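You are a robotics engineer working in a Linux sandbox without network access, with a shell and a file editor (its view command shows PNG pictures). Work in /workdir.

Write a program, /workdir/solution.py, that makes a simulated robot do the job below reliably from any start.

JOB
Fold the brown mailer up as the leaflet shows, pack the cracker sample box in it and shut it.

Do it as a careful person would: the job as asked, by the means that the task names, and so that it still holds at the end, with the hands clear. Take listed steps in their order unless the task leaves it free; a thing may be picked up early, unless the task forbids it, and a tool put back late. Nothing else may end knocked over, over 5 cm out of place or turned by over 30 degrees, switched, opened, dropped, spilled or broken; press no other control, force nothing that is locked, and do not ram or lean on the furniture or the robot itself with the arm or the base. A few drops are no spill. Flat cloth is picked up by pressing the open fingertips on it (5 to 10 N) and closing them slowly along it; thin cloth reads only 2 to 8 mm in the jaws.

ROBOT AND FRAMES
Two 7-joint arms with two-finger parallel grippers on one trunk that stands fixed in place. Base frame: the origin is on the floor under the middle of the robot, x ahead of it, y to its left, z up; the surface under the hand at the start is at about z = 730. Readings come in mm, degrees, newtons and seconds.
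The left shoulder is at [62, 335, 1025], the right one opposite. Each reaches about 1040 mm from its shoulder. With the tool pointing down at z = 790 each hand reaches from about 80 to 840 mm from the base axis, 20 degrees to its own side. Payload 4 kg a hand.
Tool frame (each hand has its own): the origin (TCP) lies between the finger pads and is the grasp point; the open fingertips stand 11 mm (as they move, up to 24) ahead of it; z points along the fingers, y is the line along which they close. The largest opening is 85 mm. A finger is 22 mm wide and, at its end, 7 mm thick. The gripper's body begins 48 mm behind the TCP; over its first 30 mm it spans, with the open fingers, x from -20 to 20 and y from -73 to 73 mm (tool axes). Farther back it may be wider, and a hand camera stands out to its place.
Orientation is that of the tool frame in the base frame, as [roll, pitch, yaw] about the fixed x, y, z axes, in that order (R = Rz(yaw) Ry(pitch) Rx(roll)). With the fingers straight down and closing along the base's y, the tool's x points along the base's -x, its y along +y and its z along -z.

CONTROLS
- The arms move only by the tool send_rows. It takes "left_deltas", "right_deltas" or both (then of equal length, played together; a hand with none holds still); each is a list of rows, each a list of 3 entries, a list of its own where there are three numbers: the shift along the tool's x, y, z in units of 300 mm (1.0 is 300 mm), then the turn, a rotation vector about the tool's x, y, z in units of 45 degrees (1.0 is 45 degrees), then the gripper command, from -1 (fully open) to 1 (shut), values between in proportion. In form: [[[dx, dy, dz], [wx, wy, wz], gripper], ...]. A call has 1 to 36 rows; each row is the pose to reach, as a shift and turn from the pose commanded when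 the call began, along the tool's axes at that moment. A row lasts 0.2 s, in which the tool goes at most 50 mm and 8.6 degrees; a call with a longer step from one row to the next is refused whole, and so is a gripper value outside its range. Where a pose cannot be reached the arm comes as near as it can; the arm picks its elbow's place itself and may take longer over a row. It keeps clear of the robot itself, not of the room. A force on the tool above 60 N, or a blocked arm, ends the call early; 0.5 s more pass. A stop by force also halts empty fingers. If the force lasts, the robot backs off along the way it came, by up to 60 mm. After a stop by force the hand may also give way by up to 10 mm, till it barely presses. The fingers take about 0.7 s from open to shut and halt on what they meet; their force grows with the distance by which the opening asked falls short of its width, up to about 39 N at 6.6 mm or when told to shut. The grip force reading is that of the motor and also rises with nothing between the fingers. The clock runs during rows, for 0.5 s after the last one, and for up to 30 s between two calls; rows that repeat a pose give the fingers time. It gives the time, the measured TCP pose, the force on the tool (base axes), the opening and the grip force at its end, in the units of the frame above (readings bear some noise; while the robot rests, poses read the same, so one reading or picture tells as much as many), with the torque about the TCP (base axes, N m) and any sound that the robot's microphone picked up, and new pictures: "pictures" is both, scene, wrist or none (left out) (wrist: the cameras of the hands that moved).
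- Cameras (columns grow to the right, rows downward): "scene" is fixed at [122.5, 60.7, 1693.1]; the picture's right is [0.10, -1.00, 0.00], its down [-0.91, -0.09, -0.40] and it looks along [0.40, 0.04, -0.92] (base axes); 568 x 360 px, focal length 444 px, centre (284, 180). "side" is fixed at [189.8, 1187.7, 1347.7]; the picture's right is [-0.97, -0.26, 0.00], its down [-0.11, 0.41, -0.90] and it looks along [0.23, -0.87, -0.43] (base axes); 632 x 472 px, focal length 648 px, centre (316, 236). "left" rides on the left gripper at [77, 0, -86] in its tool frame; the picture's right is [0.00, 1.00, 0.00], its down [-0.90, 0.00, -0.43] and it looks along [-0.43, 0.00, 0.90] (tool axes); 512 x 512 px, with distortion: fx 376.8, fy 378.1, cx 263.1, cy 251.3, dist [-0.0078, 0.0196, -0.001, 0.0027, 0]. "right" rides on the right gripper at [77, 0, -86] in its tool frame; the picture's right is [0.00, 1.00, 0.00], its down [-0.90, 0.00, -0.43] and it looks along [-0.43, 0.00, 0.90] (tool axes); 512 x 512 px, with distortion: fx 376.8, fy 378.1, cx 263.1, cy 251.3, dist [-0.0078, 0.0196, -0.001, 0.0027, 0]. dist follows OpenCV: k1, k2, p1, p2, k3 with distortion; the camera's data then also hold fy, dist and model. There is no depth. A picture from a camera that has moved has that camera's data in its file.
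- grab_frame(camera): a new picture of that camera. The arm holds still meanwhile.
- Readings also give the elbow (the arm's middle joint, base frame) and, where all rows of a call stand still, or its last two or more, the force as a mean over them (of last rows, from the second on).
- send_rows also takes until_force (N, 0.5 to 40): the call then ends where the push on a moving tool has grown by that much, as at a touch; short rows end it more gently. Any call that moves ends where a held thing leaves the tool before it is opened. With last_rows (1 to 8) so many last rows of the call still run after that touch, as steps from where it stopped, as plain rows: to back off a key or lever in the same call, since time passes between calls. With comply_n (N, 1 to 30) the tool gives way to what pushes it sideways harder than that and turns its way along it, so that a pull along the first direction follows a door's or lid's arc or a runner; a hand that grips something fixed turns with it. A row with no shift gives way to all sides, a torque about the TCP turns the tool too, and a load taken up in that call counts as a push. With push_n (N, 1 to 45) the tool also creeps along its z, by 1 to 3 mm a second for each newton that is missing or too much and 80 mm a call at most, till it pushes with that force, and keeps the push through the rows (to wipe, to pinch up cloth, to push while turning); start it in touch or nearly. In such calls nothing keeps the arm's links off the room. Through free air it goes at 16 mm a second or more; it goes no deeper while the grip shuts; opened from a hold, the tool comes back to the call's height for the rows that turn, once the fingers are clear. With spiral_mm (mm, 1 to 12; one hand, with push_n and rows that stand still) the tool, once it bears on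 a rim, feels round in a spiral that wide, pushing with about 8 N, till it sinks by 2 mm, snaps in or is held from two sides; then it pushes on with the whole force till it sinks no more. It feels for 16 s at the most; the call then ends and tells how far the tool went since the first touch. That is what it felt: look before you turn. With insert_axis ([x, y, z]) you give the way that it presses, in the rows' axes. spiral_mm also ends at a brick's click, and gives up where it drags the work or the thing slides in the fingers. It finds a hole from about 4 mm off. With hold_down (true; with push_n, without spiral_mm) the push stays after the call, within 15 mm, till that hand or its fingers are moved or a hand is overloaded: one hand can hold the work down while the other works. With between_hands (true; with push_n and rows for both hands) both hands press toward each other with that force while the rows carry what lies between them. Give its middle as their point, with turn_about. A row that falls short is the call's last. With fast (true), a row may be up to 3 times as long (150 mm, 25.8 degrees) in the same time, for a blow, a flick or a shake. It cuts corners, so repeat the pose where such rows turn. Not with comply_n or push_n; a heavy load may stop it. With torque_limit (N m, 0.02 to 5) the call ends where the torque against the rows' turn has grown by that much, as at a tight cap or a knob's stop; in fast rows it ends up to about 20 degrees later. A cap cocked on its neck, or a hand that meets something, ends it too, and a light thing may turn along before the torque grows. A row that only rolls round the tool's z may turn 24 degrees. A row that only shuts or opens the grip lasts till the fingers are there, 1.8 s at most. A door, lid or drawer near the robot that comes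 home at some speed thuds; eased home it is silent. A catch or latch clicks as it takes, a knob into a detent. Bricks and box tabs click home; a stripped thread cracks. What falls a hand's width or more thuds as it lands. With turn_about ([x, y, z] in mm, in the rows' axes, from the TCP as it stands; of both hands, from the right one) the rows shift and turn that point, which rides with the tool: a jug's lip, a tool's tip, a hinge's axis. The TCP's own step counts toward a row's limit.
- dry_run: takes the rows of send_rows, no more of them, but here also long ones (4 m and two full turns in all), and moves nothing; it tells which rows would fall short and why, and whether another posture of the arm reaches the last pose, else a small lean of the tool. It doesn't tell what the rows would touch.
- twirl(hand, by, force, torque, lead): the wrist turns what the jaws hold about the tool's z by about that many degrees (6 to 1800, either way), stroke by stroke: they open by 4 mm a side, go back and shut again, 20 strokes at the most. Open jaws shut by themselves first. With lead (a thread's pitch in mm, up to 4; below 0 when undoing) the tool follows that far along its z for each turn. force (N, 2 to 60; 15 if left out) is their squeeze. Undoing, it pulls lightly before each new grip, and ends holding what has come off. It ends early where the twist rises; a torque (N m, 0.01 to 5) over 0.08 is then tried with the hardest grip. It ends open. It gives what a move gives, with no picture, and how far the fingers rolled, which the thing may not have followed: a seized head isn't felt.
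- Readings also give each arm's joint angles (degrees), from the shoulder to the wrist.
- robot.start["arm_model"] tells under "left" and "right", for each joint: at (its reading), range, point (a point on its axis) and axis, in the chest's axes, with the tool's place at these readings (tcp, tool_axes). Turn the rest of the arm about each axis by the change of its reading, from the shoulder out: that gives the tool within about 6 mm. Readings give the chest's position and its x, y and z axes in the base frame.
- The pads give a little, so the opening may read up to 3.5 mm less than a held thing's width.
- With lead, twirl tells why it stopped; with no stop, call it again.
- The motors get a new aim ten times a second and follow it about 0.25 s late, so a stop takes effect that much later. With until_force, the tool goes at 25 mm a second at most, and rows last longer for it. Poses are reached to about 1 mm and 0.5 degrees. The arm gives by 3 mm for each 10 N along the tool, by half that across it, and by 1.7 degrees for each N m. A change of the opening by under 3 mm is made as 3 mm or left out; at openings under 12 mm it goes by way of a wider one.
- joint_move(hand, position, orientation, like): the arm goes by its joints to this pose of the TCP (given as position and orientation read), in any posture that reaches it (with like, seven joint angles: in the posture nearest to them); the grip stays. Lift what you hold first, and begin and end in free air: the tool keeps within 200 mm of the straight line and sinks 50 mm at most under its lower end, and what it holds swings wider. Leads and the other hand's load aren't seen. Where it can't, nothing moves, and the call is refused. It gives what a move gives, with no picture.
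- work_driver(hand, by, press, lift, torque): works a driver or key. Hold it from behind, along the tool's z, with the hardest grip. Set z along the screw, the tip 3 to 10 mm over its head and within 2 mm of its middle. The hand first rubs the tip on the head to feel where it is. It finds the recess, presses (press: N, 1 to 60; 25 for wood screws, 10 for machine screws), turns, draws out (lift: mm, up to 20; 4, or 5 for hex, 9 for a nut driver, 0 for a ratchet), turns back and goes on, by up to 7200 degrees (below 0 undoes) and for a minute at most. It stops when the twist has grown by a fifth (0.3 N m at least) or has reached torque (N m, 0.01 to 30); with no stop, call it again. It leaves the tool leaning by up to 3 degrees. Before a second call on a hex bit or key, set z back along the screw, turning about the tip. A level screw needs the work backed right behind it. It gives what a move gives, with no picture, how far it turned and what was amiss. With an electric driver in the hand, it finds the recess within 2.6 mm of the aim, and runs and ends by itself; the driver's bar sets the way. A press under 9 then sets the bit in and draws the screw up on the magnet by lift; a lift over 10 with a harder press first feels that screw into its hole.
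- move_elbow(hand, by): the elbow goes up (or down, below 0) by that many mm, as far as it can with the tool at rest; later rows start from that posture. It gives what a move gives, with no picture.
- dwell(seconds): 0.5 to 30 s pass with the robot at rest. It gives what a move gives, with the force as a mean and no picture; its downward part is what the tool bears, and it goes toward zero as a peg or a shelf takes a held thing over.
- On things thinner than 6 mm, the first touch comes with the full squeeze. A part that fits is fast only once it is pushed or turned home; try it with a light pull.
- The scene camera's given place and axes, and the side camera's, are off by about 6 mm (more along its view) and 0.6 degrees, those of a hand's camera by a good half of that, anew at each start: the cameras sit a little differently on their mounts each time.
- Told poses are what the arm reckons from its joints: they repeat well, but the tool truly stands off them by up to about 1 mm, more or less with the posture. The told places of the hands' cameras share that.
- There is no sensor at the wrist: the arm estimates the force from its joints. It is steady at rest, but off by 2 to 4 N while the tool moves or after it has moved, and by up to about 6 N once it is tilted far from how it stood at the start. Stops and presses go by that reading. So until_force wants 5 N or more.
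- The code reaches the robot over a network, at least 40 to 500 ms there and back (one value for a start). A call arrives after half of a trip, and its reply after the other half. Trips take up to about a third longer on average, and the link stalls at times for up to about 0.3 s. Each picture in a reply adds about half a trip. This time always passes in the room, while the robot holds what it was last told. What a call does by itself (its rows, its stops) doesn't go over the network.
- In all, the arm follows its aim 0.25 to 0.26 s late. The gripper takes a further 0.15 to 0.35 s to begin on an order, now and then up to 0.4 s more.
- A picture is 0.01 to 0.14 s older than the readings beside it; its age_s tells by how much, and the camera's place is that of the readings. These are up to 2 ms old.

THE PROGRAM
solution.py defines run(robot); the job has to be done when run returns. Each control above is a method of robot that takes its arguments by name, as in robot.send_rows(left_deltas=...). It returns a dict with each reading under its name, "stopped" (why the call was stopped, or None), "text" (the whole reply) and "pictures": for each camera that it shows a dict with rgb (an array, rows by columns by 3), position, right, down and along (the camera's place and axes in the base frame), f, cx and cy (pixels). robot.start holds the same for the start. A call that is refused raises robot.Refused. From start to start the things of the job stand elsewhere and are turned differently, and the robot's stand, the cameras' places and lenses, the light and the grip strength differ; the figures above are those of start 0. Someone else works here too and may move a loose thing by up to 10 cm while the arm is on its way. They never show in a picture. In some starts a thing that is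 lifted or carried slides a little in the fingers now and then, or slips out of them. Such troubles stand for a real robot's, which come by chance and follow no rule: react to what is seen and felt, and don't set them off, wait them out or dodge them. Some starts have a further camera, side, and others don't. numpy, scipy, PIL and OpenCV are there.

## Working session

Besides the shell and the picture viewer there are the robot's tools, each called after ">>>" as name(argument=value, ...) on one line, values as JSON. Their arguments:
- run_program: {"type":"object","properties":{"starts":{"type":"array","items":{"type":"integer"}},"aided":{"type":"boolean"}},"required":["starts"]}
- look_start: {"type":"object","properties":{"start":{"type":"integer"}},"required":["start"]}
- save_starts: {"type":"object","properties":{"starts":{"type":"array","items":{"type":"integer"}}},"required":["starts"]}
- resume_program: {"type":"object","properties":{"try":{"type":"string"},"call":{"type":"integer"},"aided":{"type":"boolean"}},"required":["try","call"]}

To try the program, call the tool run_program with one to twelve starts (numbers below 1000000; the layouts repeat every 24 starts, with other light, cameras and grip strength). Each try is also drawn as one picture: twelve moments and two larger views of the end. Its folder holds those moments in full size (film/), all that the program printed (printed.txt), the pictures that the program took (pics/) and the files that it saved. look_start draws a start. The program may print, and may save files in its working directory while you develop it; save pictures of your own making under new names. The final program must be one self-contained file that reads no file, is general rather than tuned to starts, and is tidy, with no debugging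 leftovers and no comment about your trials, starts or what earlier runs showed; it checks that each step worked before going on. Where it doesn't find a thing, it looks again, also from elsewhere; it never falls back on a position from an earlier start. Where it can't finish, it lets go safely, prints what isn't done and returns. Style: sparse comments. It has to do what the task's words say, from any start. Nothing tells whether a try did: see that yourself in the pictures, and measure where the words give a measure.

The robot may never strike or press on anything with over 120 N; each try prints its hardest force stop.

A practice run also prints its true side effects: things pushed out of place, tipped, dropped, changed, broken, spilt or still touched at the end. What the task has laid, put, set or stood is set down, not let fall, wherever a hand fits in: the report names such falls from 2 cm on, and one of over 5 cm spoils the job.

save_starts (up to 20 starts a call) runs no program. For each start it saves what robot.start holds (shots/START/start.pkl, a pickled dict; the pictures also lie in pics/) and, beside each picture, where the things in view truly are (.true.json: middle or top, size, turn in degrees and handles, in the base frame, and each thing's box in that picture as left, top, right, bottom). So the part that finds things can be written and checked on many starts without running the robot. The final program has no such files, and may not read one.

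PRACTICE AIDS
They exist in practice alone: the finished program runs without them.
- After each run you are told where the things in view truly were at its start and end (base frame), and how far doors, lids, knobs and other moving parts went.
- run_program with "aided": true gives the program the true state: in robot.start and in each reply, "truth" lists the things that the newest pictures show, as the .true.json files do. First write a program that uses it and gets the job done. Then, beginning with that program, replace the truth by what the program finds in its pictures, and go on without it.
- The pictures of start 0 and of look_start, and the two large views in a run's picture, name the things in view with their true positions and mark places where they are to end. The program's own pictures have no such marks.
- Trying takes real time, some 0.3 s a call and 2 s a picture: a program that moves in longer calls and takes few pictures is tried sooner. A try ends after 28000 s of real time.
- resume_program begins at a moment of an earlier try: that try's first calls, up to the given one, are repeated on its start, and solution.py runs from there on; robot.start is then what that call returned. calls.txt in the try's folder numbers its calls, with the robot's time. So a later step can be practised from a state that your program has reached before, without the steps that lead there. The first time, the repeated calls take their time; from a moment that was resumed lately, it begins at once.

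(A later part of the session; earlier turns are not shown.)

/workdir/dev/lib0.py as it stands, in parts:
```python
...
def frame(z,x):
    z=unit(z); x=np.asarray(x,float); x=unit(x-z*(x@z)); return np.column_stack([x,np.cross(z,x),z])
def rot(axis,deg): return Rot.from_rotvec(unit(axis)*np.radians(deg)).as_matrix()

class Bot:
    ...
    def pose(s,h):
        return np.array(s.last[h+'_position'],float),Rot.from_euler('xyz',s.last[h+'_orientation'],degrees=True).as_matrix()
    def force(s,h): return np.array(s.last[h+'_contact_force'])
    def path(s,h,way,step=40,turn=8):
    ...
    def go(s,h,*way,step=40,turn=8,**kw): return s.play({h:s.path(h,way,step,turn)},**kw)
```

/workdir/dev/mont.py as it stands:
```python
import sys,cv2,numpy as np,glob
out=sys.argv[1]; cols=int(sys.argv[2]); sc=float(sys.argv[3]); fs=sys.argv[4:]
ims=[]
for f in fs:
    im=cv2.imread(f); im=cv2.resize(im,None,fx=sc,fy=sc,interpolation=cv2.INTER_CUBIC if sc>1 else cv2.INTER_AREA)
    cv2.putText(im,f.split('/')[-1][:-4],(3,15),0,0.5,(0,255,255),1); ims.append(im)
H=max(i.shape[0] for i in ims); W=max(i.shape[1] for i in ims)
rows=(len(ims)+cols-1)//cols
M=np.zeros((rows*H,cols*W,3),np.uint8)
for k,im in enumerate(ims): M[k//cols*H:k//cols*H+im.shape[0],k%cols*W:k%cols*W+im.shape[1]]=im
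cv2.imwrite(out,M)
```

View /workdir/v/a.png

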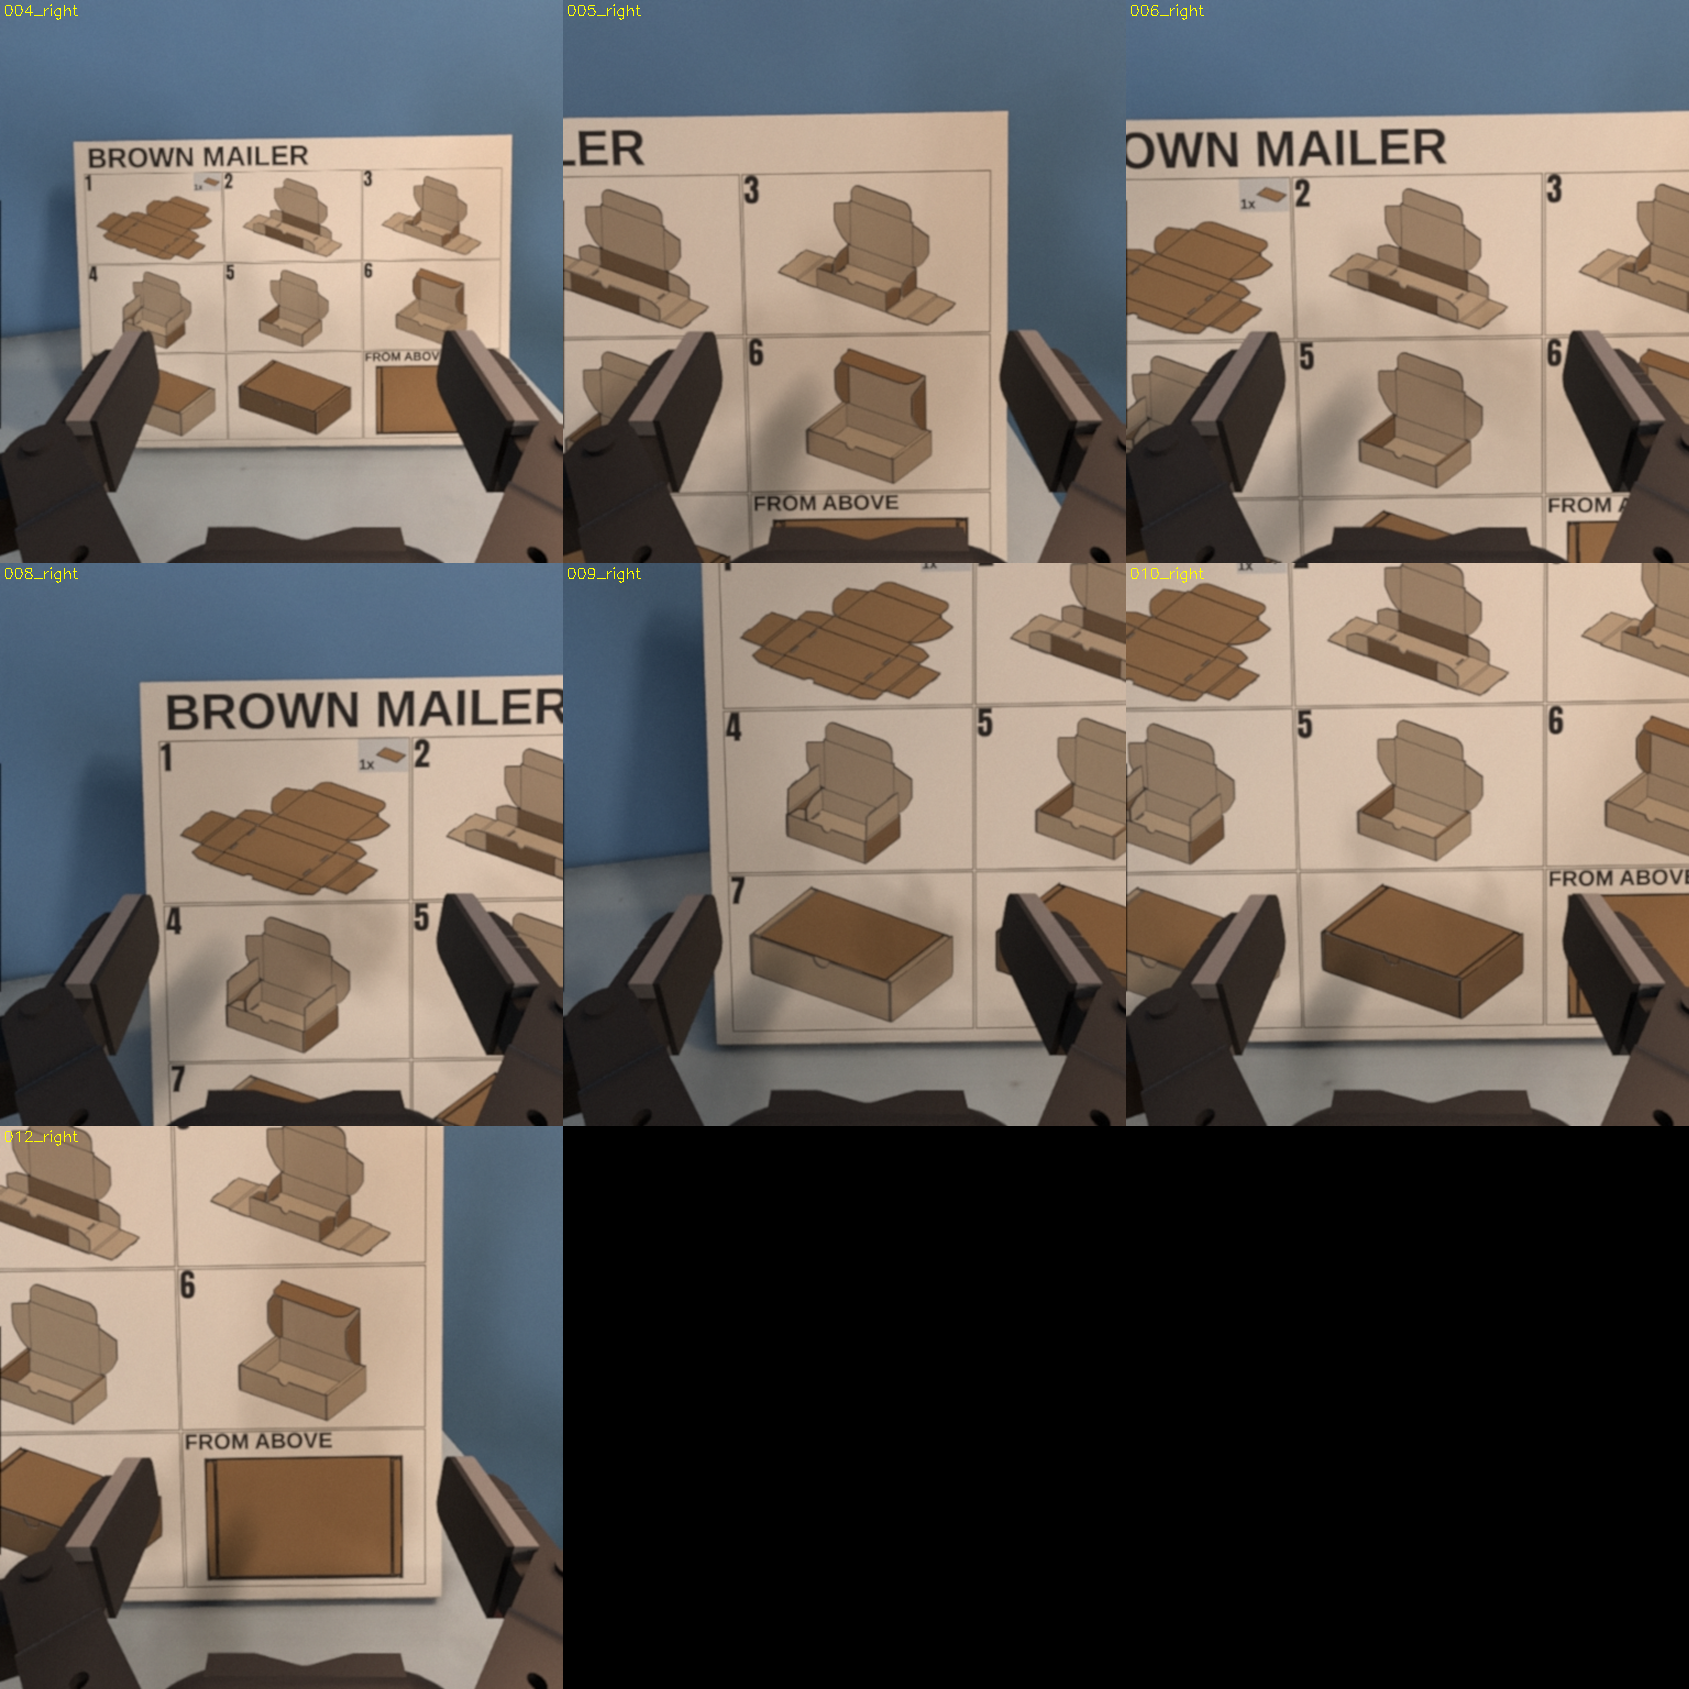

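View /workdir/v/b.png

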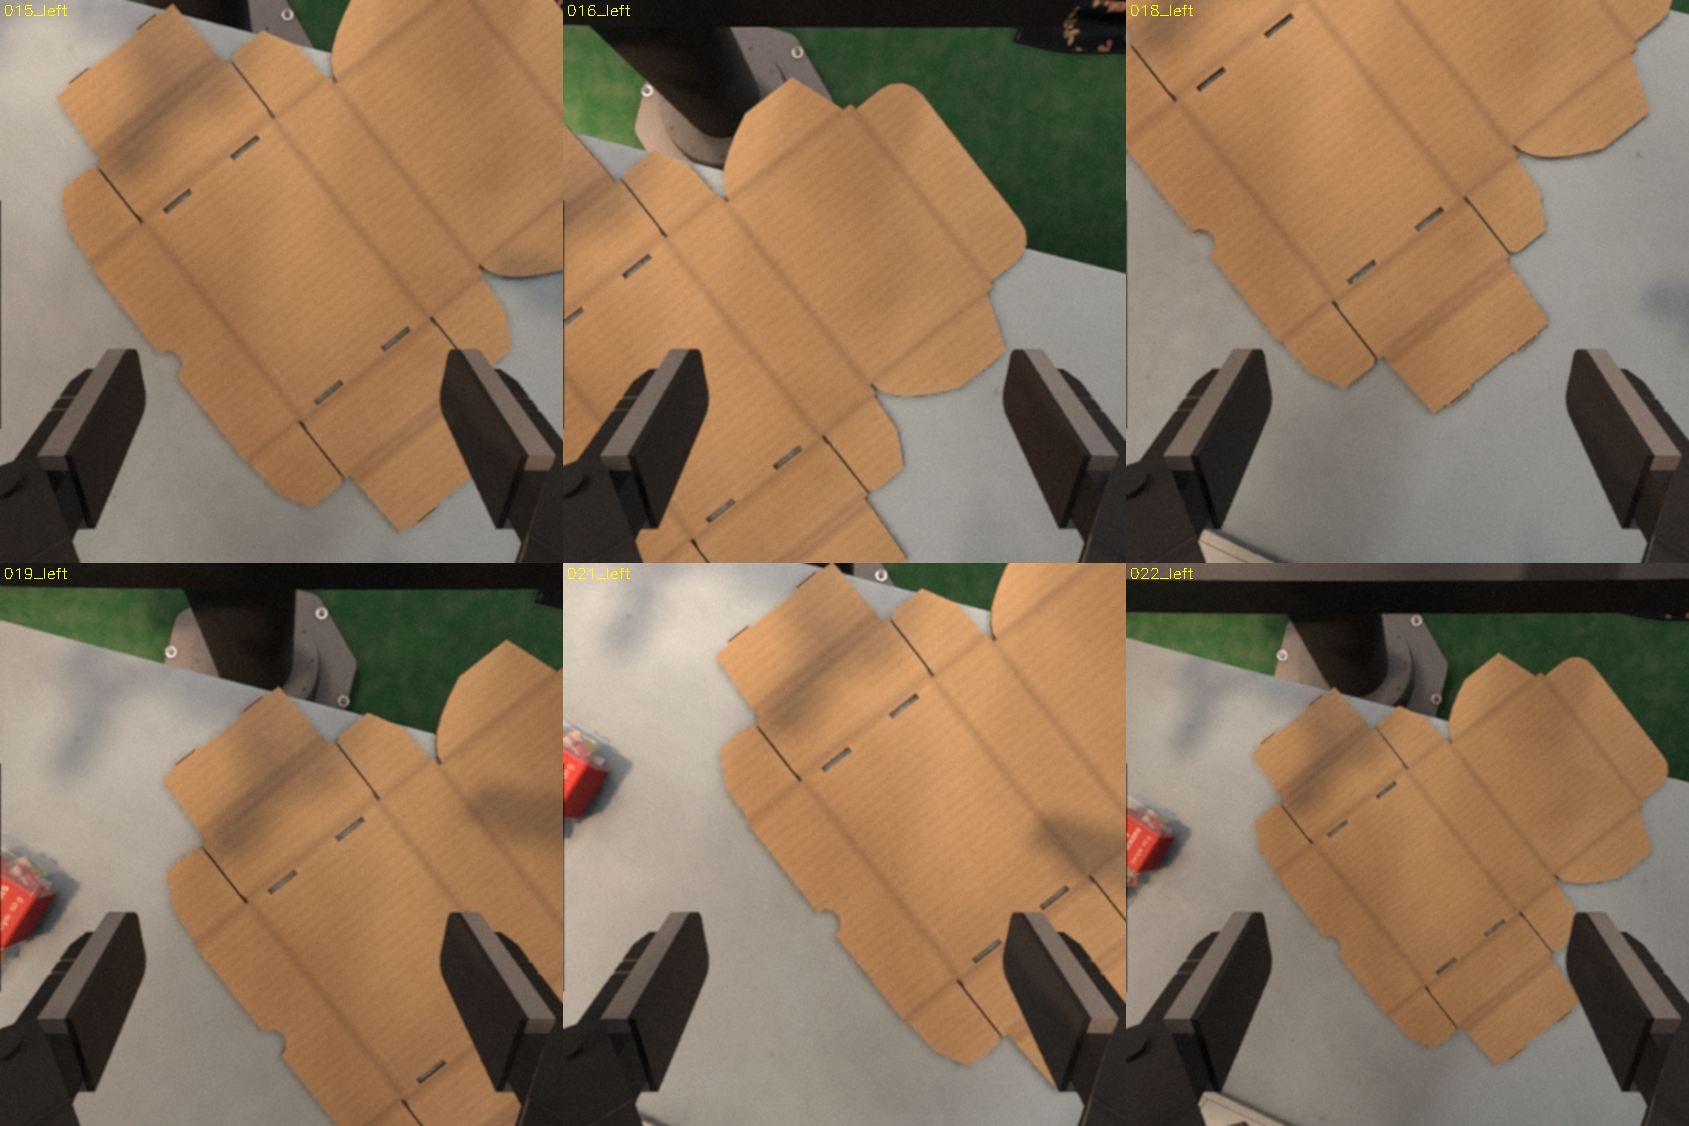

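```bash
cd /workdir; cat > dev/rect.py <<'EOF'
import json,cv2,numpy as np
def load(f):
    c=json.load(open(f[:-4]+'.json')); c={k:(np.array(v) if isinstance(v,list) else v) for k,v in c.items()}
    c['rgb']=cv2.imread(f)[:,:,::-1].copy(); return c
def project(c,P):
    d=P-c['position']; z=d@c['along']; x=d@c['right']/z; y=d@c['down']/z
    if 'dist' in c:
        k1,k2,p1,p2,k3=c['dist']; r=x*x+y*y; s=1+k1*r+k2*r*r+k3*r**3
        x,y=x*s+2*p1*x*y+p2*(r+2*x*x),y*s+p1*(r+2*y*y)+2*p2*x*y
    return np.stack([c['cx']+c['f']*x,c['cy']+c.get('fy',c['f'])*y],-1)
def rect(c,o,yaw,xr,yr,res,z):
    xs=np.arange(xr[0],xr[1],res); ys=np.arange(yr[1],yr[0],-res); X,Y=np.meshgrid(xs,ys); a=np.radians(yaw)
    P=np.stack([o[0]+X*np.cos(a)-Y*np.sin(a),o[1]+X*np.sin(a)+Y*np.cos(a),X*0+z],-1)
    uv=project(c,P).astype(np.float32)
    return cv2.remap(c['rgb'],uv[...,0],uv[...,1],cv2.INTER_CUBIC)
EOF
python3 -c "
import sys; sys.path.insert(0,'dev')
from rect import *
o=[]
for n,xr,yr in (('018',(0,230),(-130,290)),('016',(0,230),(-130,290))):
    c=load(f'runs/003_start0/pics/{n}_left.png'); res=0.33
    im=rect(c,(466,148),38,(xr[0]-30,xr[1]),yr,res,733)[:,:,::-1].copy()
    for x in range(0,230,20):
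        u=int((x-xr[0]+30)/res); cv2.putText(im,str(x),(u,12),0,.4,(255,255,0))
        for y in range(-120,290,20):
            v=int((yr[1]-y)/res); cv2.drawMarker(im,(u,v),(255,0,0),0,6)
            if x==0: cv2.putText(im,str(y),(0,v),0,.4,(255,255,0))
    o.append(im)
cv2.imwrite('v/a.png',np.hstack(o))
"
```

```text
(no output)
```

View /workdir/v/a.png

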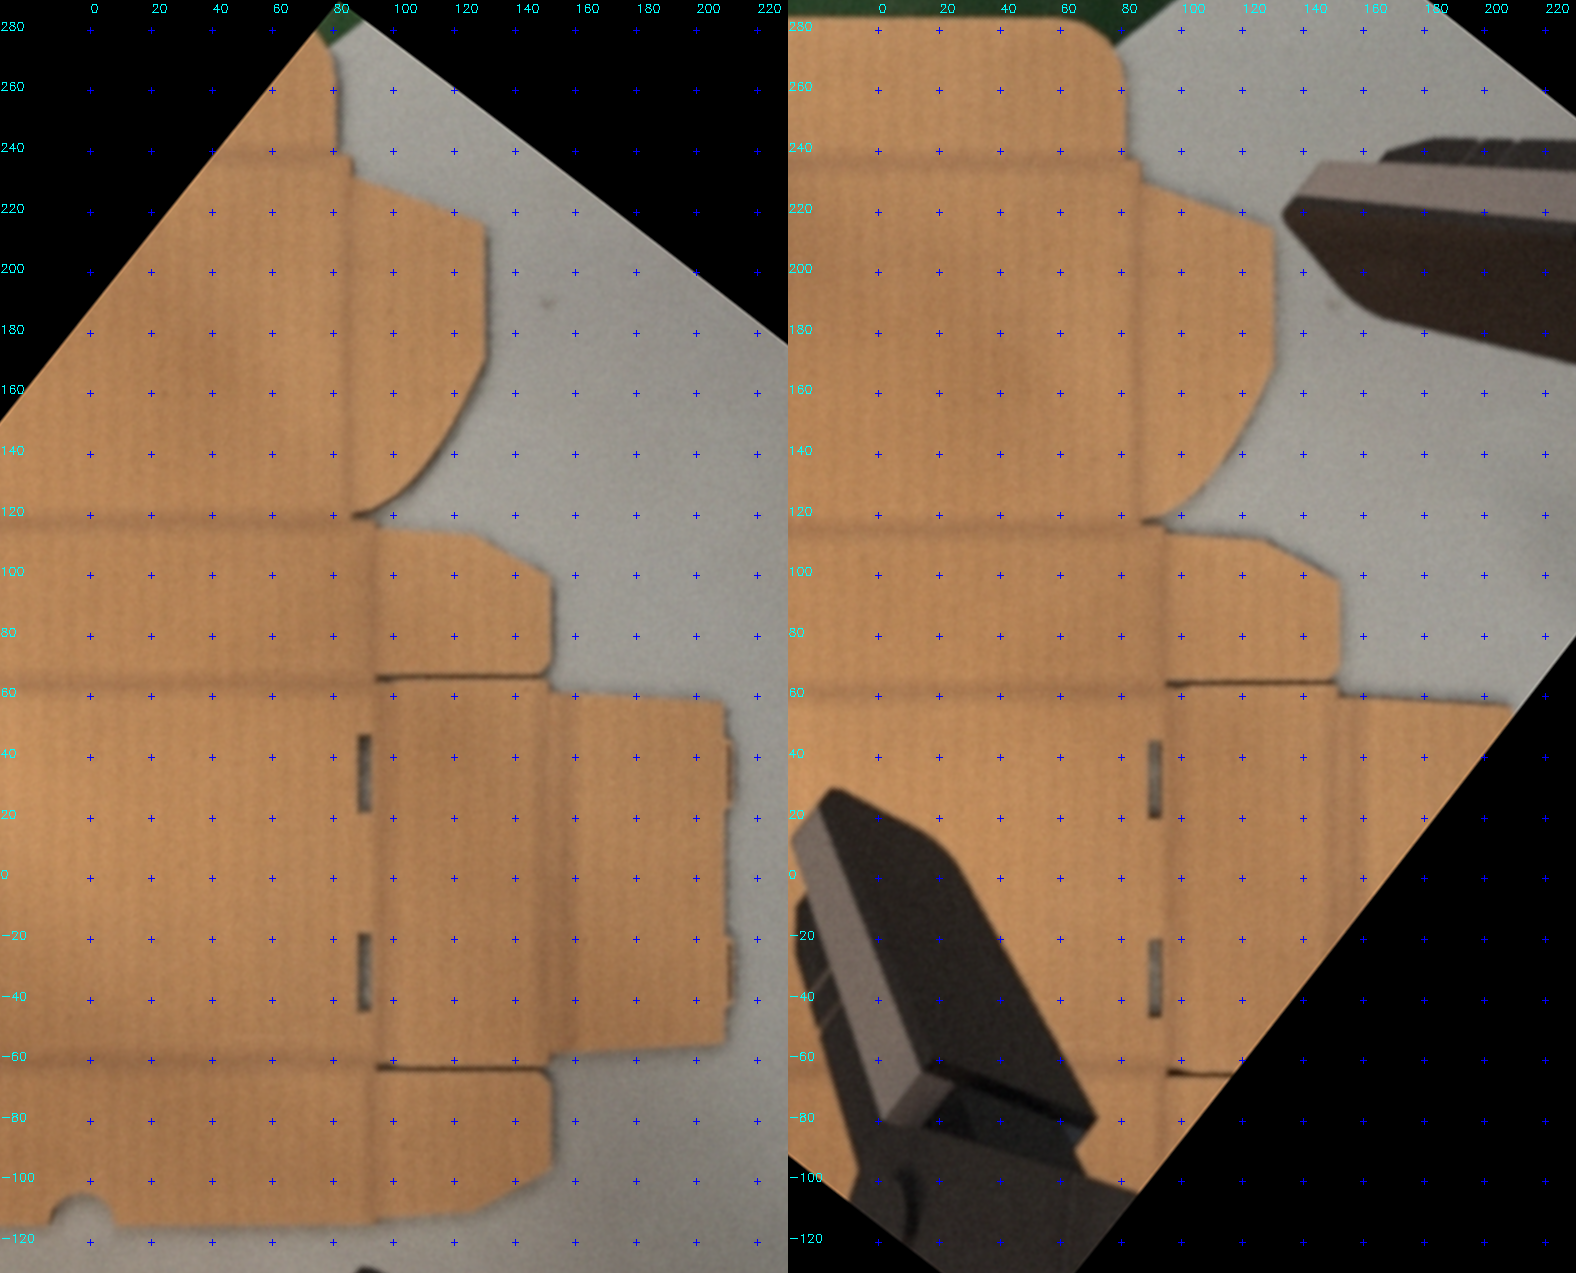

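View /workdir/runs/003_start0/film.png

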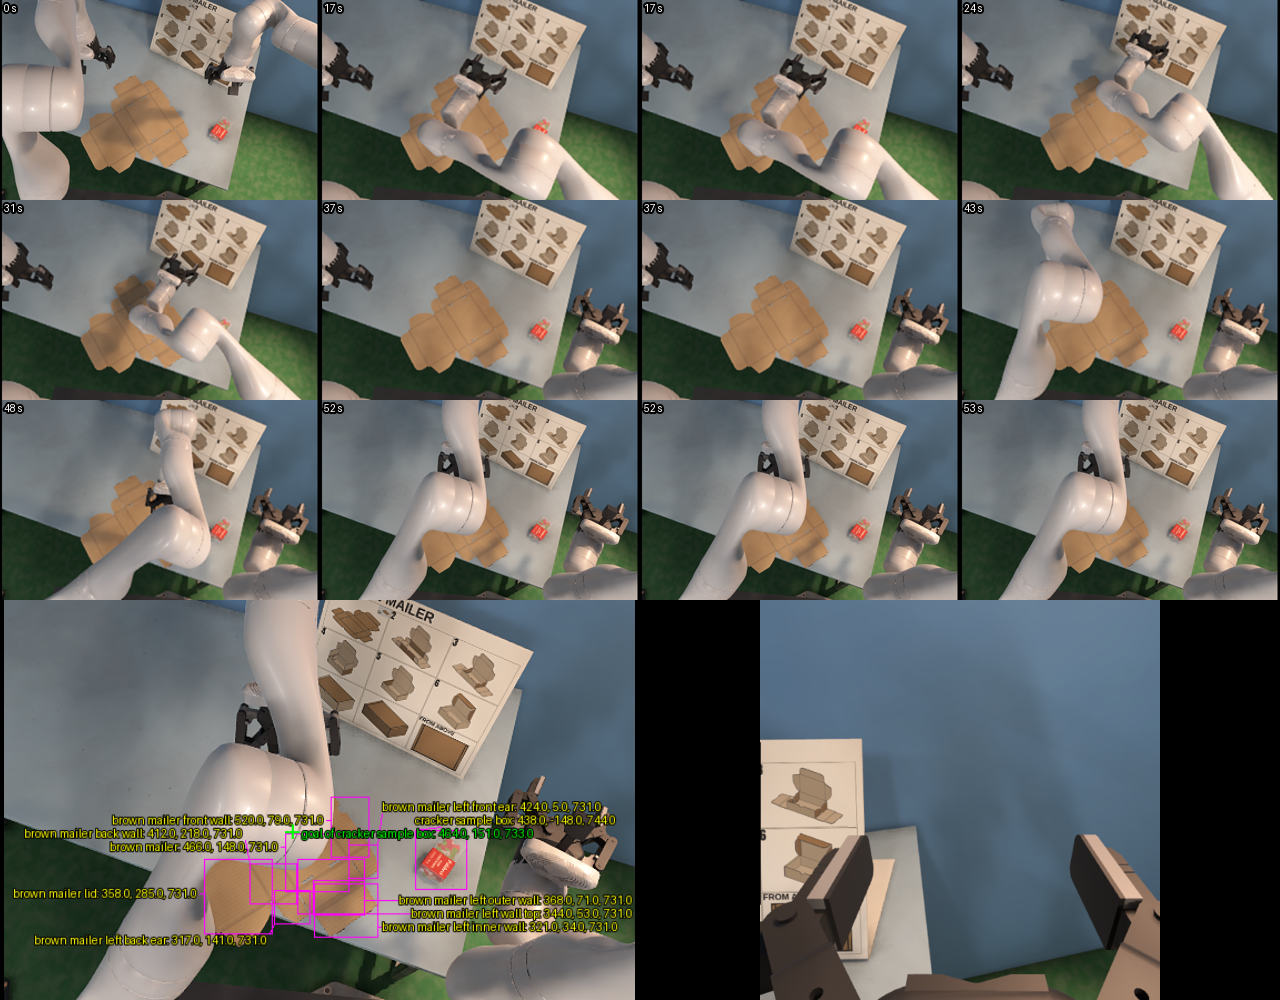

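```bash
cd /workdir; python3 -c "
import sys; sys.path.insert(0,'dev')
from rect import *
o=[]
for i in range(24):
    c=load(f'shots/{i}/pics/000_scene.png'); res=4
    im=rect(c,(0,0),-90,(-700,600),(0,1100),res,730)[:,:,::-1].copy()
    for x in range(0,1100,200):
        for y in range(-600,700,200):
            cv2.drawMarker(im,(int((-y+700)/res),int((1100-x)/res)),(0,0,255) if y==0 else (255,0,0),0,5)
    cv2.putText(im,str(i),(5,25),0,0.8,(0,255,255),2)
    o.append(im)
cv2.imwrite('v/a.png',np.vstack([np.hstack(o[r*6:r*6+6]) for r in range(4)]))
"
```

```text
(no output)
```

View /workdir/v/a.png

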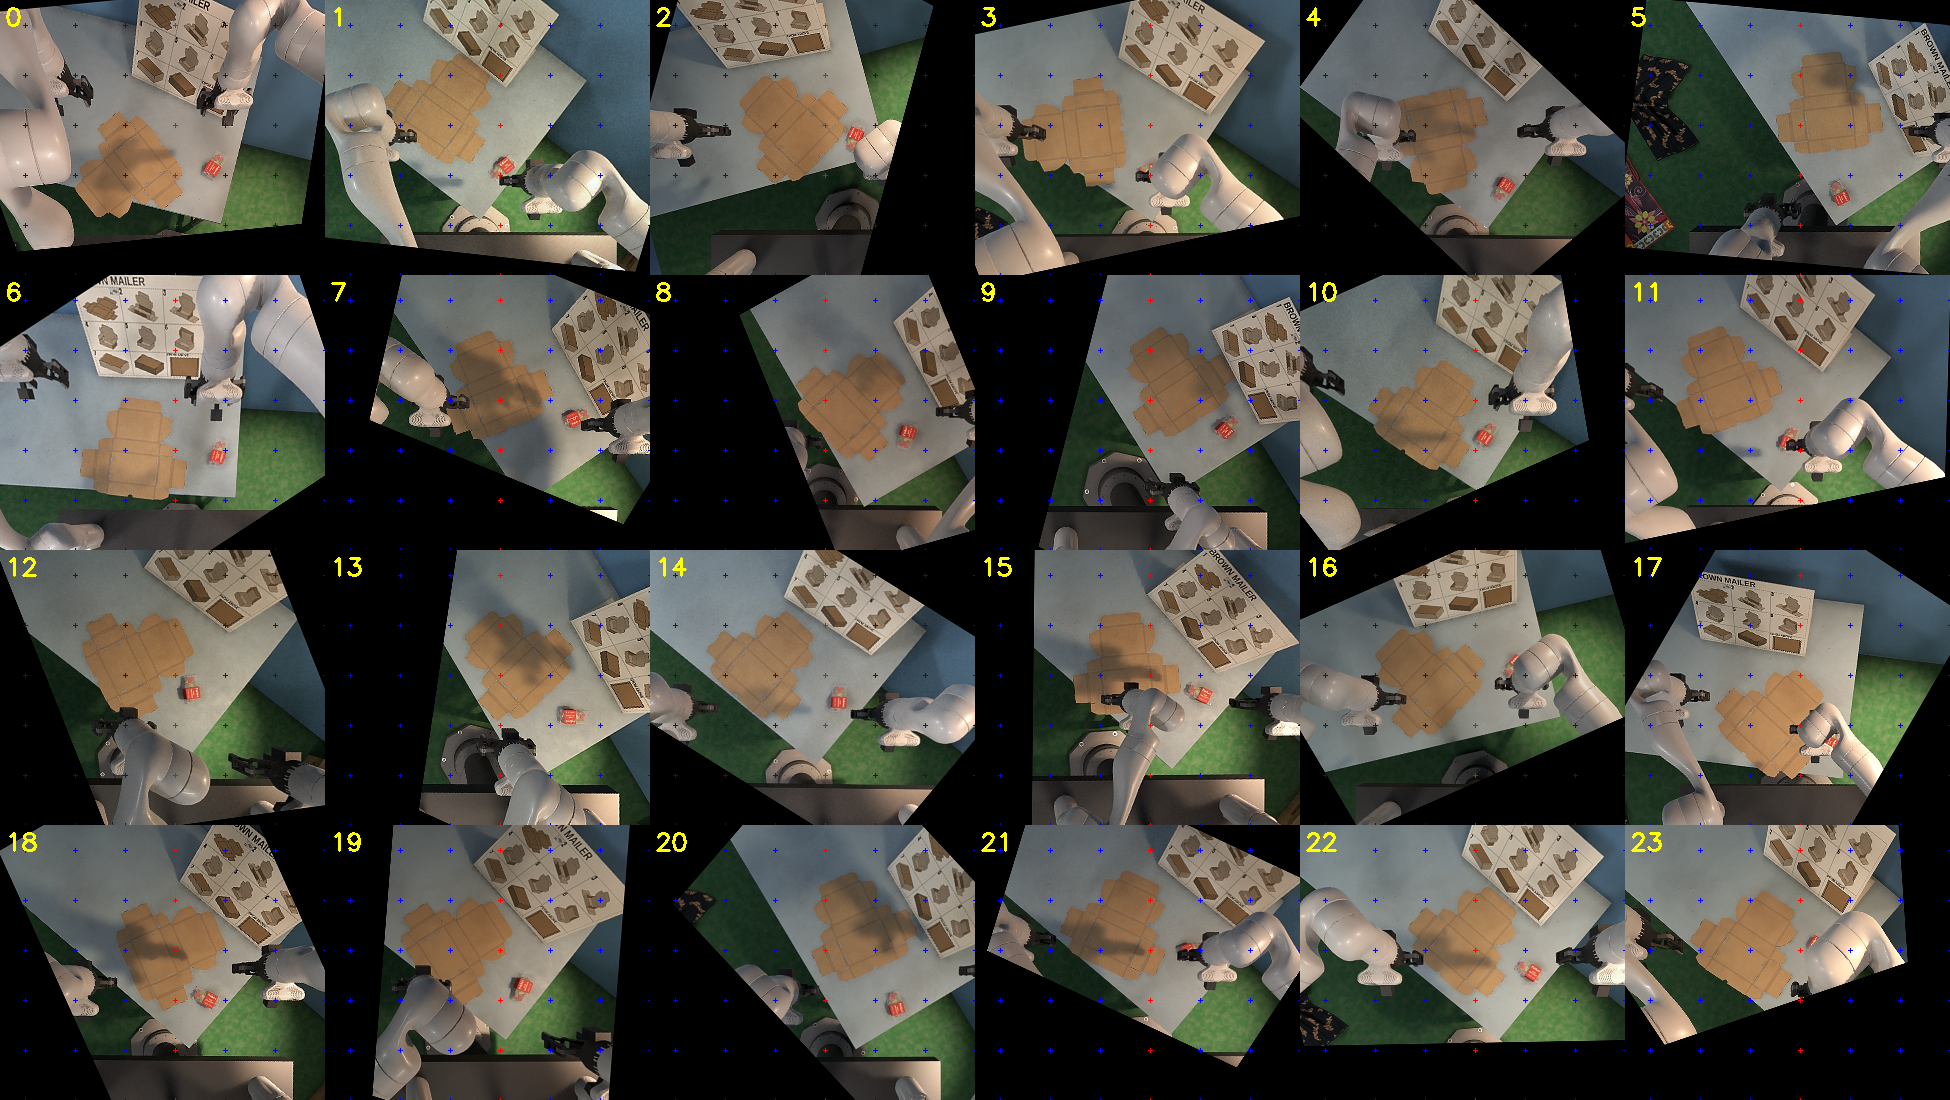

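```bash
cd /workdir; cat >> dev/lib0.py <<'EOF'

SHORT={'brown mailer '+a:b for a,b in {'front wall':'F','back wall':'B','lid':'L','tuck flap':'T','left front ear':'lfe','right front ear':'rfe','left back ear':'lbe','right back ear':'rbe','left outer wall':'lo','right outer wall':'ro','left wall top':'lt','right wall top':'rt','left inner wall':'li','right inner wall':'ri','left lid wing':'lw','right lid wing':'rw'}.items()}
def things(r):
    t=r.get('truth') or []
    if isinstance(t,dict): t=t.get('things',t)
    return {x['name']:x for x in t}
def angles(r):
    t=things(r); s=' '.join(f"{v}={t[k]['now']:.0f}" for k,v in SHORT.items() if k in t)
    if 'brown mailer' in t: m=t['brown mailer']; s+=f" | {m['centre']} {m['yaw']} tilt {m['tilt']}"
    return s
class Mail:
    def __init__(s,x,y,yaw,z=730.):
        s.o=np.array([x,y,z],float); s.R=rot([0,0,1],yaw)
    def P(s,*p): return s.o+s.R@np.array(p if len(p)==3 else p[0],float)
    def D(s,*p): return s.R@np.array(p if len(p)==3 else p[0],float)
    def inv(s,p): return s.R.T@(np.asarray(p)-s.o)
    def tip(s,p,z,x,reach=24.):
        R=frame(s.D(z),s.D(x)); return s.P(p)-R[:,2]*reach,R
def tilt(az,deg):
    a=np.radians(az); t=np.radians(deg); return np.array([np.cos(a)*np.sin(t),np.sin(a)*np.sin(t),-np.cos(t)])
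def show(b,M,tag,h,reach=24.):
    p,R=b.pose(h); print(tag,h,'tip',np.round(M.inv(p+R[:,2]*reach),1),'F',np.round(M.R.T@b.force(h),1),'w',b.last[h+'_grip_width'],angles(b.last))
    for l in b.last['text'].split('\n'):
        if not l.startswith(('left','right','chest','time','truth')): print('   >',l[:200])
EOF
cat > dev/e2.py <<'EOF'
def run(robot):
    b=Bot(robot); m=things(robot.start)['brown mailer']; M=Mail(*m['centre'][:2],m['yaw'])
    print(type(robot.start['truth']),angles(robot.start))
    # holder
    zl=tilt(0,30)
    b.go('right',(*M.tip([260,0,150],[0,0,-1],[0,-1,0]),0))
    b.go('left',(*M.tip([0,0,100],zl,[0,-1,0]),0),(*M.tip([0,0,20],zl,[0,-1,0]),0))
    b.go('left',M.tip([0,0,-10],zl,[0,-1,0]),step=3,until_force=8); show(b,M,'hold','left')
    b.go('right',M.tip([235,0,15],[0,0,-1],[0,-1,0]))
    b.go('right',M.tip([235,0,-10],[0,0,-1],[0,-1,0]),step=2,until_force=5,pictures='both'); show(b,M,'table','right')
    p,R=b.pose('right'); z0=M.inv(p)[2]-24
    for dz in (0,1,2,3,4):
        b.go('right',M.tip([235,0,z0+dz],[0,0,-1],[0,-1,0]),(None,None),(None,None)); show(b,M,f'dz {dz}','right')
    for x in (222,220,219,218,217,216,215,214):
        b.go('right',M.tip([x,0,1.0],[0,0,-1],[0,-1,0]),(None,None),(None,None),step=4); show(b,M,f'x {x}','right')
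    for a in (3,6,10,15,20,30):
        r=214-98.3; t=np.radians(a)
        b.go('right',M.tip([98.3+r*np.cos(t),0,1.0+r*np.sin(t)],[0,0,-1],[0,-1,0]),(None,None),step=3,pictures='both'); show(b,M,f'a {a}','right')
EOF
cat dev/lib0.py dev/e2.py > solution.py
```

```text
(no output)
```

>>> run_program(starts=[21], aided=true)

```text
start 21: the program ran to its end; ended at 39 s after 24 calls; force stops 0; side effects: mailer is still touched; picture: runs/004_start21/film.png
truly, at the start (base frame, mm): brown mailer middle [619.0, 154.0, 731.0], turned -115.0 degrees; cracker sample box middle [584.0, -157.0, 744.0], turned 109.0 degrees; brown mailer inside top [623.0, 152.0, 733.0], turned -115.0 degrees; brown mailer left front ear middle [592.0, 301.0, 731.0], turned to -0.0 degrees (shut 90.0, open 0.0); brown mailer right inner wall middle [542.0, -13.0, 731.0], turned to 0.0 degrees (shut 90.0, open 0.0); brown mailer left inner wall middle [696.0, 321.0, 731.0], turned to 0.0 degrees (shut 90.0, open 0.0); brown mailer left wall top middle [684.0, 295.0, 731.0], turned to 0.0 degrees (shut 90.0, open 0.0); brown mailer left outer wall middle [672.0, 268.0, 731.0], turned to 0.0 degrees (shut 90.0, open 0.0); brown mailer right wall top middle [555.0, 13.0, 731.0], turned to 0.0 degrees (shut 90.0, open 0.0); brown mailer right outer wall middle [567.0, 41.0, 731.0], turned to 0.0 degrees (shut 90.0, open 0.0); brown mailer right back ear middle [647.0, 7.0, 731.0], turned to 0.0 degrees (shut 90.0, open 0.0); brown mailer front wall middle [540.0, 191.0, 731.0], turned to 0.0 degrees (shut 90.0, open 0.0); brown mailer right front ear middle [490.0, 79.0, 731.0], turned to -0.0 degrees (shut 90.0, open 0.0); brown mailer left back ear middle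 [749.0, 229.0, 731.0], turned to 0.0 degrees (shut 90.0, open 0.0); brown mailer right lid wing middle [735.0, -16.0, 731.0], turned to 0.0 degrees (shut 90.0, open 0.0); brown mailer back wall middle [699.0, 117.0, 731.0], turned to -0.0 degrees (shut 90.0, open 0.0)
truly, at the end (base frame, mm): brown mailer middle [620.0, 154.0, 731.0], turned -115.0 degrees; cracker sample box middle [584.0, -157.0, 744.0], turned 109.0 degrees; brown mailer inside top [623.0, 153.0, 733.0], turned -115.0 degrees; brown mailer right inner wall middle [543.0, -13.0, 732.0], turned to -0.0 degrees (shut 90.0, open 0.0); brown mailer front wall middle [540.0, 191.0, 732.0], turned to 0.0 degrees (shut 90.0, open 0.0); brown mailer back wall middle [700.0, 118.0, 731.0], turned to -0.0 degrees (shut 90.0, open 0.0); brown mailer right wall top middle [555.0, 14.0, 732.0], turned to -0.0 degrees (shut 90.0, open 0.0); brown mailer right outer wall middle [567.0, 41.0, 732.0], turned to 0.0 degrees (shut 90.0, open 0.0); brown mailer left outer wall middle [672.0, 268.0, 732.0], turned to 0.0 degrees (shut 90.0, open 0.0); brown mailer right front ear middle [490.0, 80.0, 732.0], turned to 0.0 degrees (shut 90.0, open 0.0); brown mailer left front ear middle [592.0, 302.0, 731.0], turned to -0.0 degrees (shut 90.0, open 0.0); brown mailer left back ear middle [750.0, 229.0, 732.0], turned to 0.0 degrees (shut 90.0, open 0.0); brown mailer right back ear middle [648.0, 7.0, 732.0], turned to 0.0 degrees (shut 90.0, open 0.0); brown mailer left wall top middle [684.0, 295.0, 732.0], turned to -0.0 degrees (shut 90.0, open 0.0); brown mailer left inner wall middle [697.0, 322.0, 732.0], turned to -0.0 degrees (shut 90.0, open 0.0); brown mailer lid middle [778.0, 82.0, 731.0], turned to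 0.0 degrees (shut 90.0, open 0.0)
truly, parts that move: brown mailer left front ear turns from 90 (shut) to 0 (open) degrees: -0 at the start, -0 to -0 on the way, -0 at the end; brown mailer right inner wall turns from 90 (shut) to 0 (open) degrees: 0 at the start, 0 to 0 on the way, -0 at the end; brown mailer left inner wall turns from 90 (shut) to 0 (open) degrees: 0 at the start, 0 to 0 on the way, -0 at the end; brown mailer left wall top turns from 90 (shut) to 0 (open) degrees: 0 at the start, 0 to 0 on the way, -0 at the end; brown mailer left outer wall turns from 90 (shut) to 0 (open) degrees: 0 at the start, 0 to 0 on the way, 0 at the end; brown mailer right wall top turns from 90 (shut) to 0 (open) degrees: 0 at the start, 0 to 0 on the way, -0 at the end; brown mailer right outer wall turns from 90 (shut) to 0 (open) degrees: 0 at the start, 0 to 0 on the way, 0 at the end; brown mailer right back ear turns from 90 (shut) to 0 (open) degrees: 0 at the start, 0 to 0 on the way, 0 at the end
i=-0 ri=0 | [619.0, 154.0, 731.0] -115.0 tilt 0
x 222 right tip [222.2  -0.    0.3] F [0.9 0.3 1.2] w 0.0 F=0 B=-0 L=0 lfe=0 rfe=-0 lbe=0 rbe=0 lo=0 ro=-0 lt=-0 rt=0 li=-0 ri=0 | [619.0, 154.0, 731.0] -115.0 tilt 0
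x 220 right tip [220.2   0.    0.8] F [1.1 0.3 0.8] w 0.0 F=0 B=-0 L=0 lfe=0 rfe=-0 lbe=0 rbe=0 lo=0 ro=-0 lt=-0 rt=0 li=-0 ri=0 | [619.0, 154.0, 731.0] -115.0 tilt 0
x 219 right tip [ 2.19e+02 -1.00e-01  8.00e-01] F [0.8 0.6 0.8] w 0.0 F=0 B=-0 L=0 lfe=0 rfe=-0 lbe=0 rbe=0 lo=0 ro=-0 lt=-0 rt=0 li=-0 ri=0 | [619.0, 154.0, 731.0] -115.0 tilt 0
x 218 right tip [ 2.18e+02 -1.00e-01  6.00e-01] F [0.8 0.7 1. ] w 0.0 F=0 B=-0 L=0 lfe=0 rfe=-0 lbe=0 rbe=0 lo=0 ro=-0 lt=-0 rt=0 li=-0 ri=0 | [619.0, 154.0, 731.0] -115.0 tilt 0
x 217 right tip [2.172e+02 1.000e-01 5.000e-01] F [0.6 0.7 1.3] w 0.0 F=0 B=-0 L=0 lfe=0 rfe=-0 lbe=0 rbe=0 lo=0 ro=-0 lt=-0 rt=0 li=-0 ri=0 | [619.0, 154.0, 731.0] -115.0 tilt 0
x 216 right tip [2.163e+02 1.000e-01 7.000e-01] F [-0.   0.5  0.9] w 0.0 F=0 B=-0 L=0 lfe=0 rfe=-0 lbe=0 rbe=0 lo=0 ro=-0 lt=-0 rt=0 li=-0 ri=0 | [619.0, 154.0, 731.0] -115.0 tilt 0
x 215 right tip [ 2.152e+02 -2.000e-01  5.000e-01] F [0.  0.9 0.7] w 0.0 F=0 B=-0 L=0 lfe=0 rfe=-0 lbe=0 rbe=0 lo=0 ro=-0 lt=-0 rt=0 li=-0 ri=0 | [619.0, 154.0, 731.0] -115.0 tilt 0
x 214 right tip [2.14e+02 2.00e-01 1.00e+00] F [0.5 1.6 1.6] w 0.0 F=0 B=-0 L=0 lfe=0 rfe=0 lbe=0 rbe=0 lo=0 ro=0 lt=-0 rt=-0 li=-0 ri=-0 | [620.0, 154.0, 732.0] -115.0 tilt 0
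a 3 right tip [ 2.141e+02 -2.000e-01  7.300e+00] F [ 0.7  1.  -0.8] w 0.0 F=0 B=-0 L=0 lfe=0 rfe=0 lbe=0 rbe=0 lo=0 ro=0 lt=-0 rt=-0 li=-0 ri=-0 | [620.0, 154.0, 732.0] -115.0 tilt 0
a 6 right tip [213.5  -0.4  13.3] F [ 0.   1.9 -1.2] w 0.0 F=0 B=-0 L=0 lfe=0 rfe=0 lbe=0 rbe=0 lo=0 ro=0 lt=-0 rt=-0 li=-0 ri=-0 | [620.0, 154.0, 732.0] -115.0 tilt 0
a 10 right tip [2.124e+02 1.000e-01 2.080e+01] F [ 0.   1.3 -0.8] w 0.0 F=0 B=-0 L=0 lfe=0 rfe=0 lbe=0 rbe=0 lo=0 ro=0 lt=-0 rt=-0 li=-0 ri=-0 | [620.0, 154.0, 732.0] -115.0 tilt 0
a 15 right tip [210.2   0.3  31. ] F [ 0.4  1.3 -1. ] w 0.0 F=0 B=-0 L=0 lfe=0 rfe=0 lbe=0 rbe=0 lo=0 ro=0 lt=-0 rt=-0 li=-0 ri=-0 | [620.0, 154.0, 732.0] -115.0 tilt 0
a 20 right tip [206.9  -0.3  40. ] F [ 0.2  0.4 -1.1] w 0.0 F=0 B=-0 L=0 lfe=-0 rfe=0 lbe=0 rbe=0 lo=0 ro=0 lt=-0 rt=-0 li=-0 ri=-0 | [620.0, 154.0, 731.0] -115.0 tilt 0
a 30 right tip [199.1  -0.2  58.3] F [ 0.9  0.4 -1.2] w 0.0 F=0 B=-0 L=0 lfe=-0 rfe=0 lbe=0 rbe=0 lo=0 ro=0 lt=-0 rt=-0 li=-0 ri=-0 | [620.0, 154.0, 731.0] -115.0 tilt 0
```

```bash
cd /workdir; head -c 2200 runs/004_start21/printed.txt; ls runs/004_start21/pics | tail -30 | tr '\n' ' '; python3 dev/mont.py v/a.png 3 1 $(ls runs/004_start21/pics/*right.png | sed -n '2,3p')  $(ls runs/004_start21/pics/*scene.png | sed -n '3p')
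```

```text
<class 'list'> F=0 B=-0 lfe=-0 rfe=-0 lbe=0 rbe=0 lo=0 ro=0 lt=0 rt=0 li=0 ri=0 rw=0 | [619.0, 154.0, 731.0] -115.0 tilt 0
STOPPED stopped in row 8 (left hand): the force on the tool changed by as much as was asked; the commanded pose now lies on the row's line, as far along as the tool got
hold left tip [-0.2 -0.   5.1] F [-0.4 -1.8  1.3] w 0.0 F=0 B=-0 L=0 lfe=0 rfe=0 lbe=0 rbe=0 lo=0 ro=0 lt=-0 rt=-0 li=-0 ri=-0 | [619.0, 154.0, 731.0] -115.0 tilt 0
   > stopped in row 8 (left hand): the force on the tool changed by as much as was asked; the commanded pose now lies on the row's line, as far along as the tool got
STOPPED stopped in row 10 (right hand): the force on the tool changed by as much as was asked; the commanded pose now lies on the row's line, as far along as the tool got
table right tip [ 2.35e+02  5.00e-01 -2.00e-01] F [ 0.4 -0.2  1.9] w 0.0 F=0 B=-0 L=0 lfe=0 rfe=0 lbe=0 rbe=0 lo=0 ro=0 lt=-0 rt=-0 li=-0 ri=-0 | [619.0, 154.0, 731.0] -115.0 tilt 0
   > stopped in row 10 (right hand): the force on the tool changed by as much as was asked; the commanded pose now lies on the row's line, as far along as the tool got
dz 0 right tip [ 2.348e+02 -6.000e-01 -2.000e-01] F [0.  0.1 0.6] w 0.0 F=0 B=-0 L=0 lfe=0 rfe=0 lbe=0 rbe=0 lo=0 ro=-0 lt=-0 rt=-0 li=-0 ri=0 | [619.0, 154.0, 731.0] -115.0 tilt 0
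dz 1 right tip [234.6  -0.5   0.9] F [0.  0.  0.3] w 0.0 F=0 B=-0 L=0 lfe=0 rfe=0 lbe=0 rbe=0 lo=0 ro=-0 lt=-0 rt=-0 li=-0 ri=0 | [619.0, 154.0, 731.0] -115.0 tilt 0
dz 2 right tip [234.7  -0.5   1.8] F [-0.  -0.1  0.2] w 0.0 F=0 B=-0 L=0 lfe=0 rfe=0 lbe=0 rbe=0 lo=0 ro=-0 lt=-0 rt=0 li=-0 ri=0 | [619.0, 154.0, 731.0] -115.0 tilt 0
dz 3 right tip [234.9  -0.3   2.8] F [-0.  -0.2  0.4] w 0.0 F=0 B=-0 L=0 lfe=0 rfe=0 lbe=0 rbe=0 lo=0 ro=-0 lt=-0 rt=0 li=-0 ri=0 | [619.0, 154.0, 731.0] -115.0 tilt 0
dz 4 right tip [234.7  -0.6   3.7] F [ 0.1 -0.3  0. ] w 0.0 F=0 B=-0 L=0 lfe=0 rfe=-0 lbe=0 rbe=0 lo=0 ro=-0 lt=-0 rt=0 li=-0 ri=0 | [619.0, 154.0, 731.0] -115.0 tilt 0
x 222 right tip [222.2  -0.    0.3] F [0.9 0.3 1.2] w 0.0 F=0 B=-0 L=0 lfe=0 rfe=-0 lbe=0 rbe=0 lo=0 ro=-0 lt=-0 rt=0 li=-0 ri=0 | [619.0, 154.0, 731.0] -115.0 tilt 0
x 220 right tip [220.2   0.    0.8] F000_side.json 000_side.png 006_right.json 006_right.png 006_scene.json 006_scene.png 023_right.json 023_right.png 023_scene.json 023_scene.png 024_right.json 024_right.png 024_scene.json 024_scene.png 025_right.json 025_right.png 025_scene.json 025_scene.png 026_right.json 026_right.png 026_scene.json 026_scene.png 027_right.json 027_right.png 027_scene.json 027_scene.png 028_right.json 028_right.png 028_scene.json 028_scene.png 
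```

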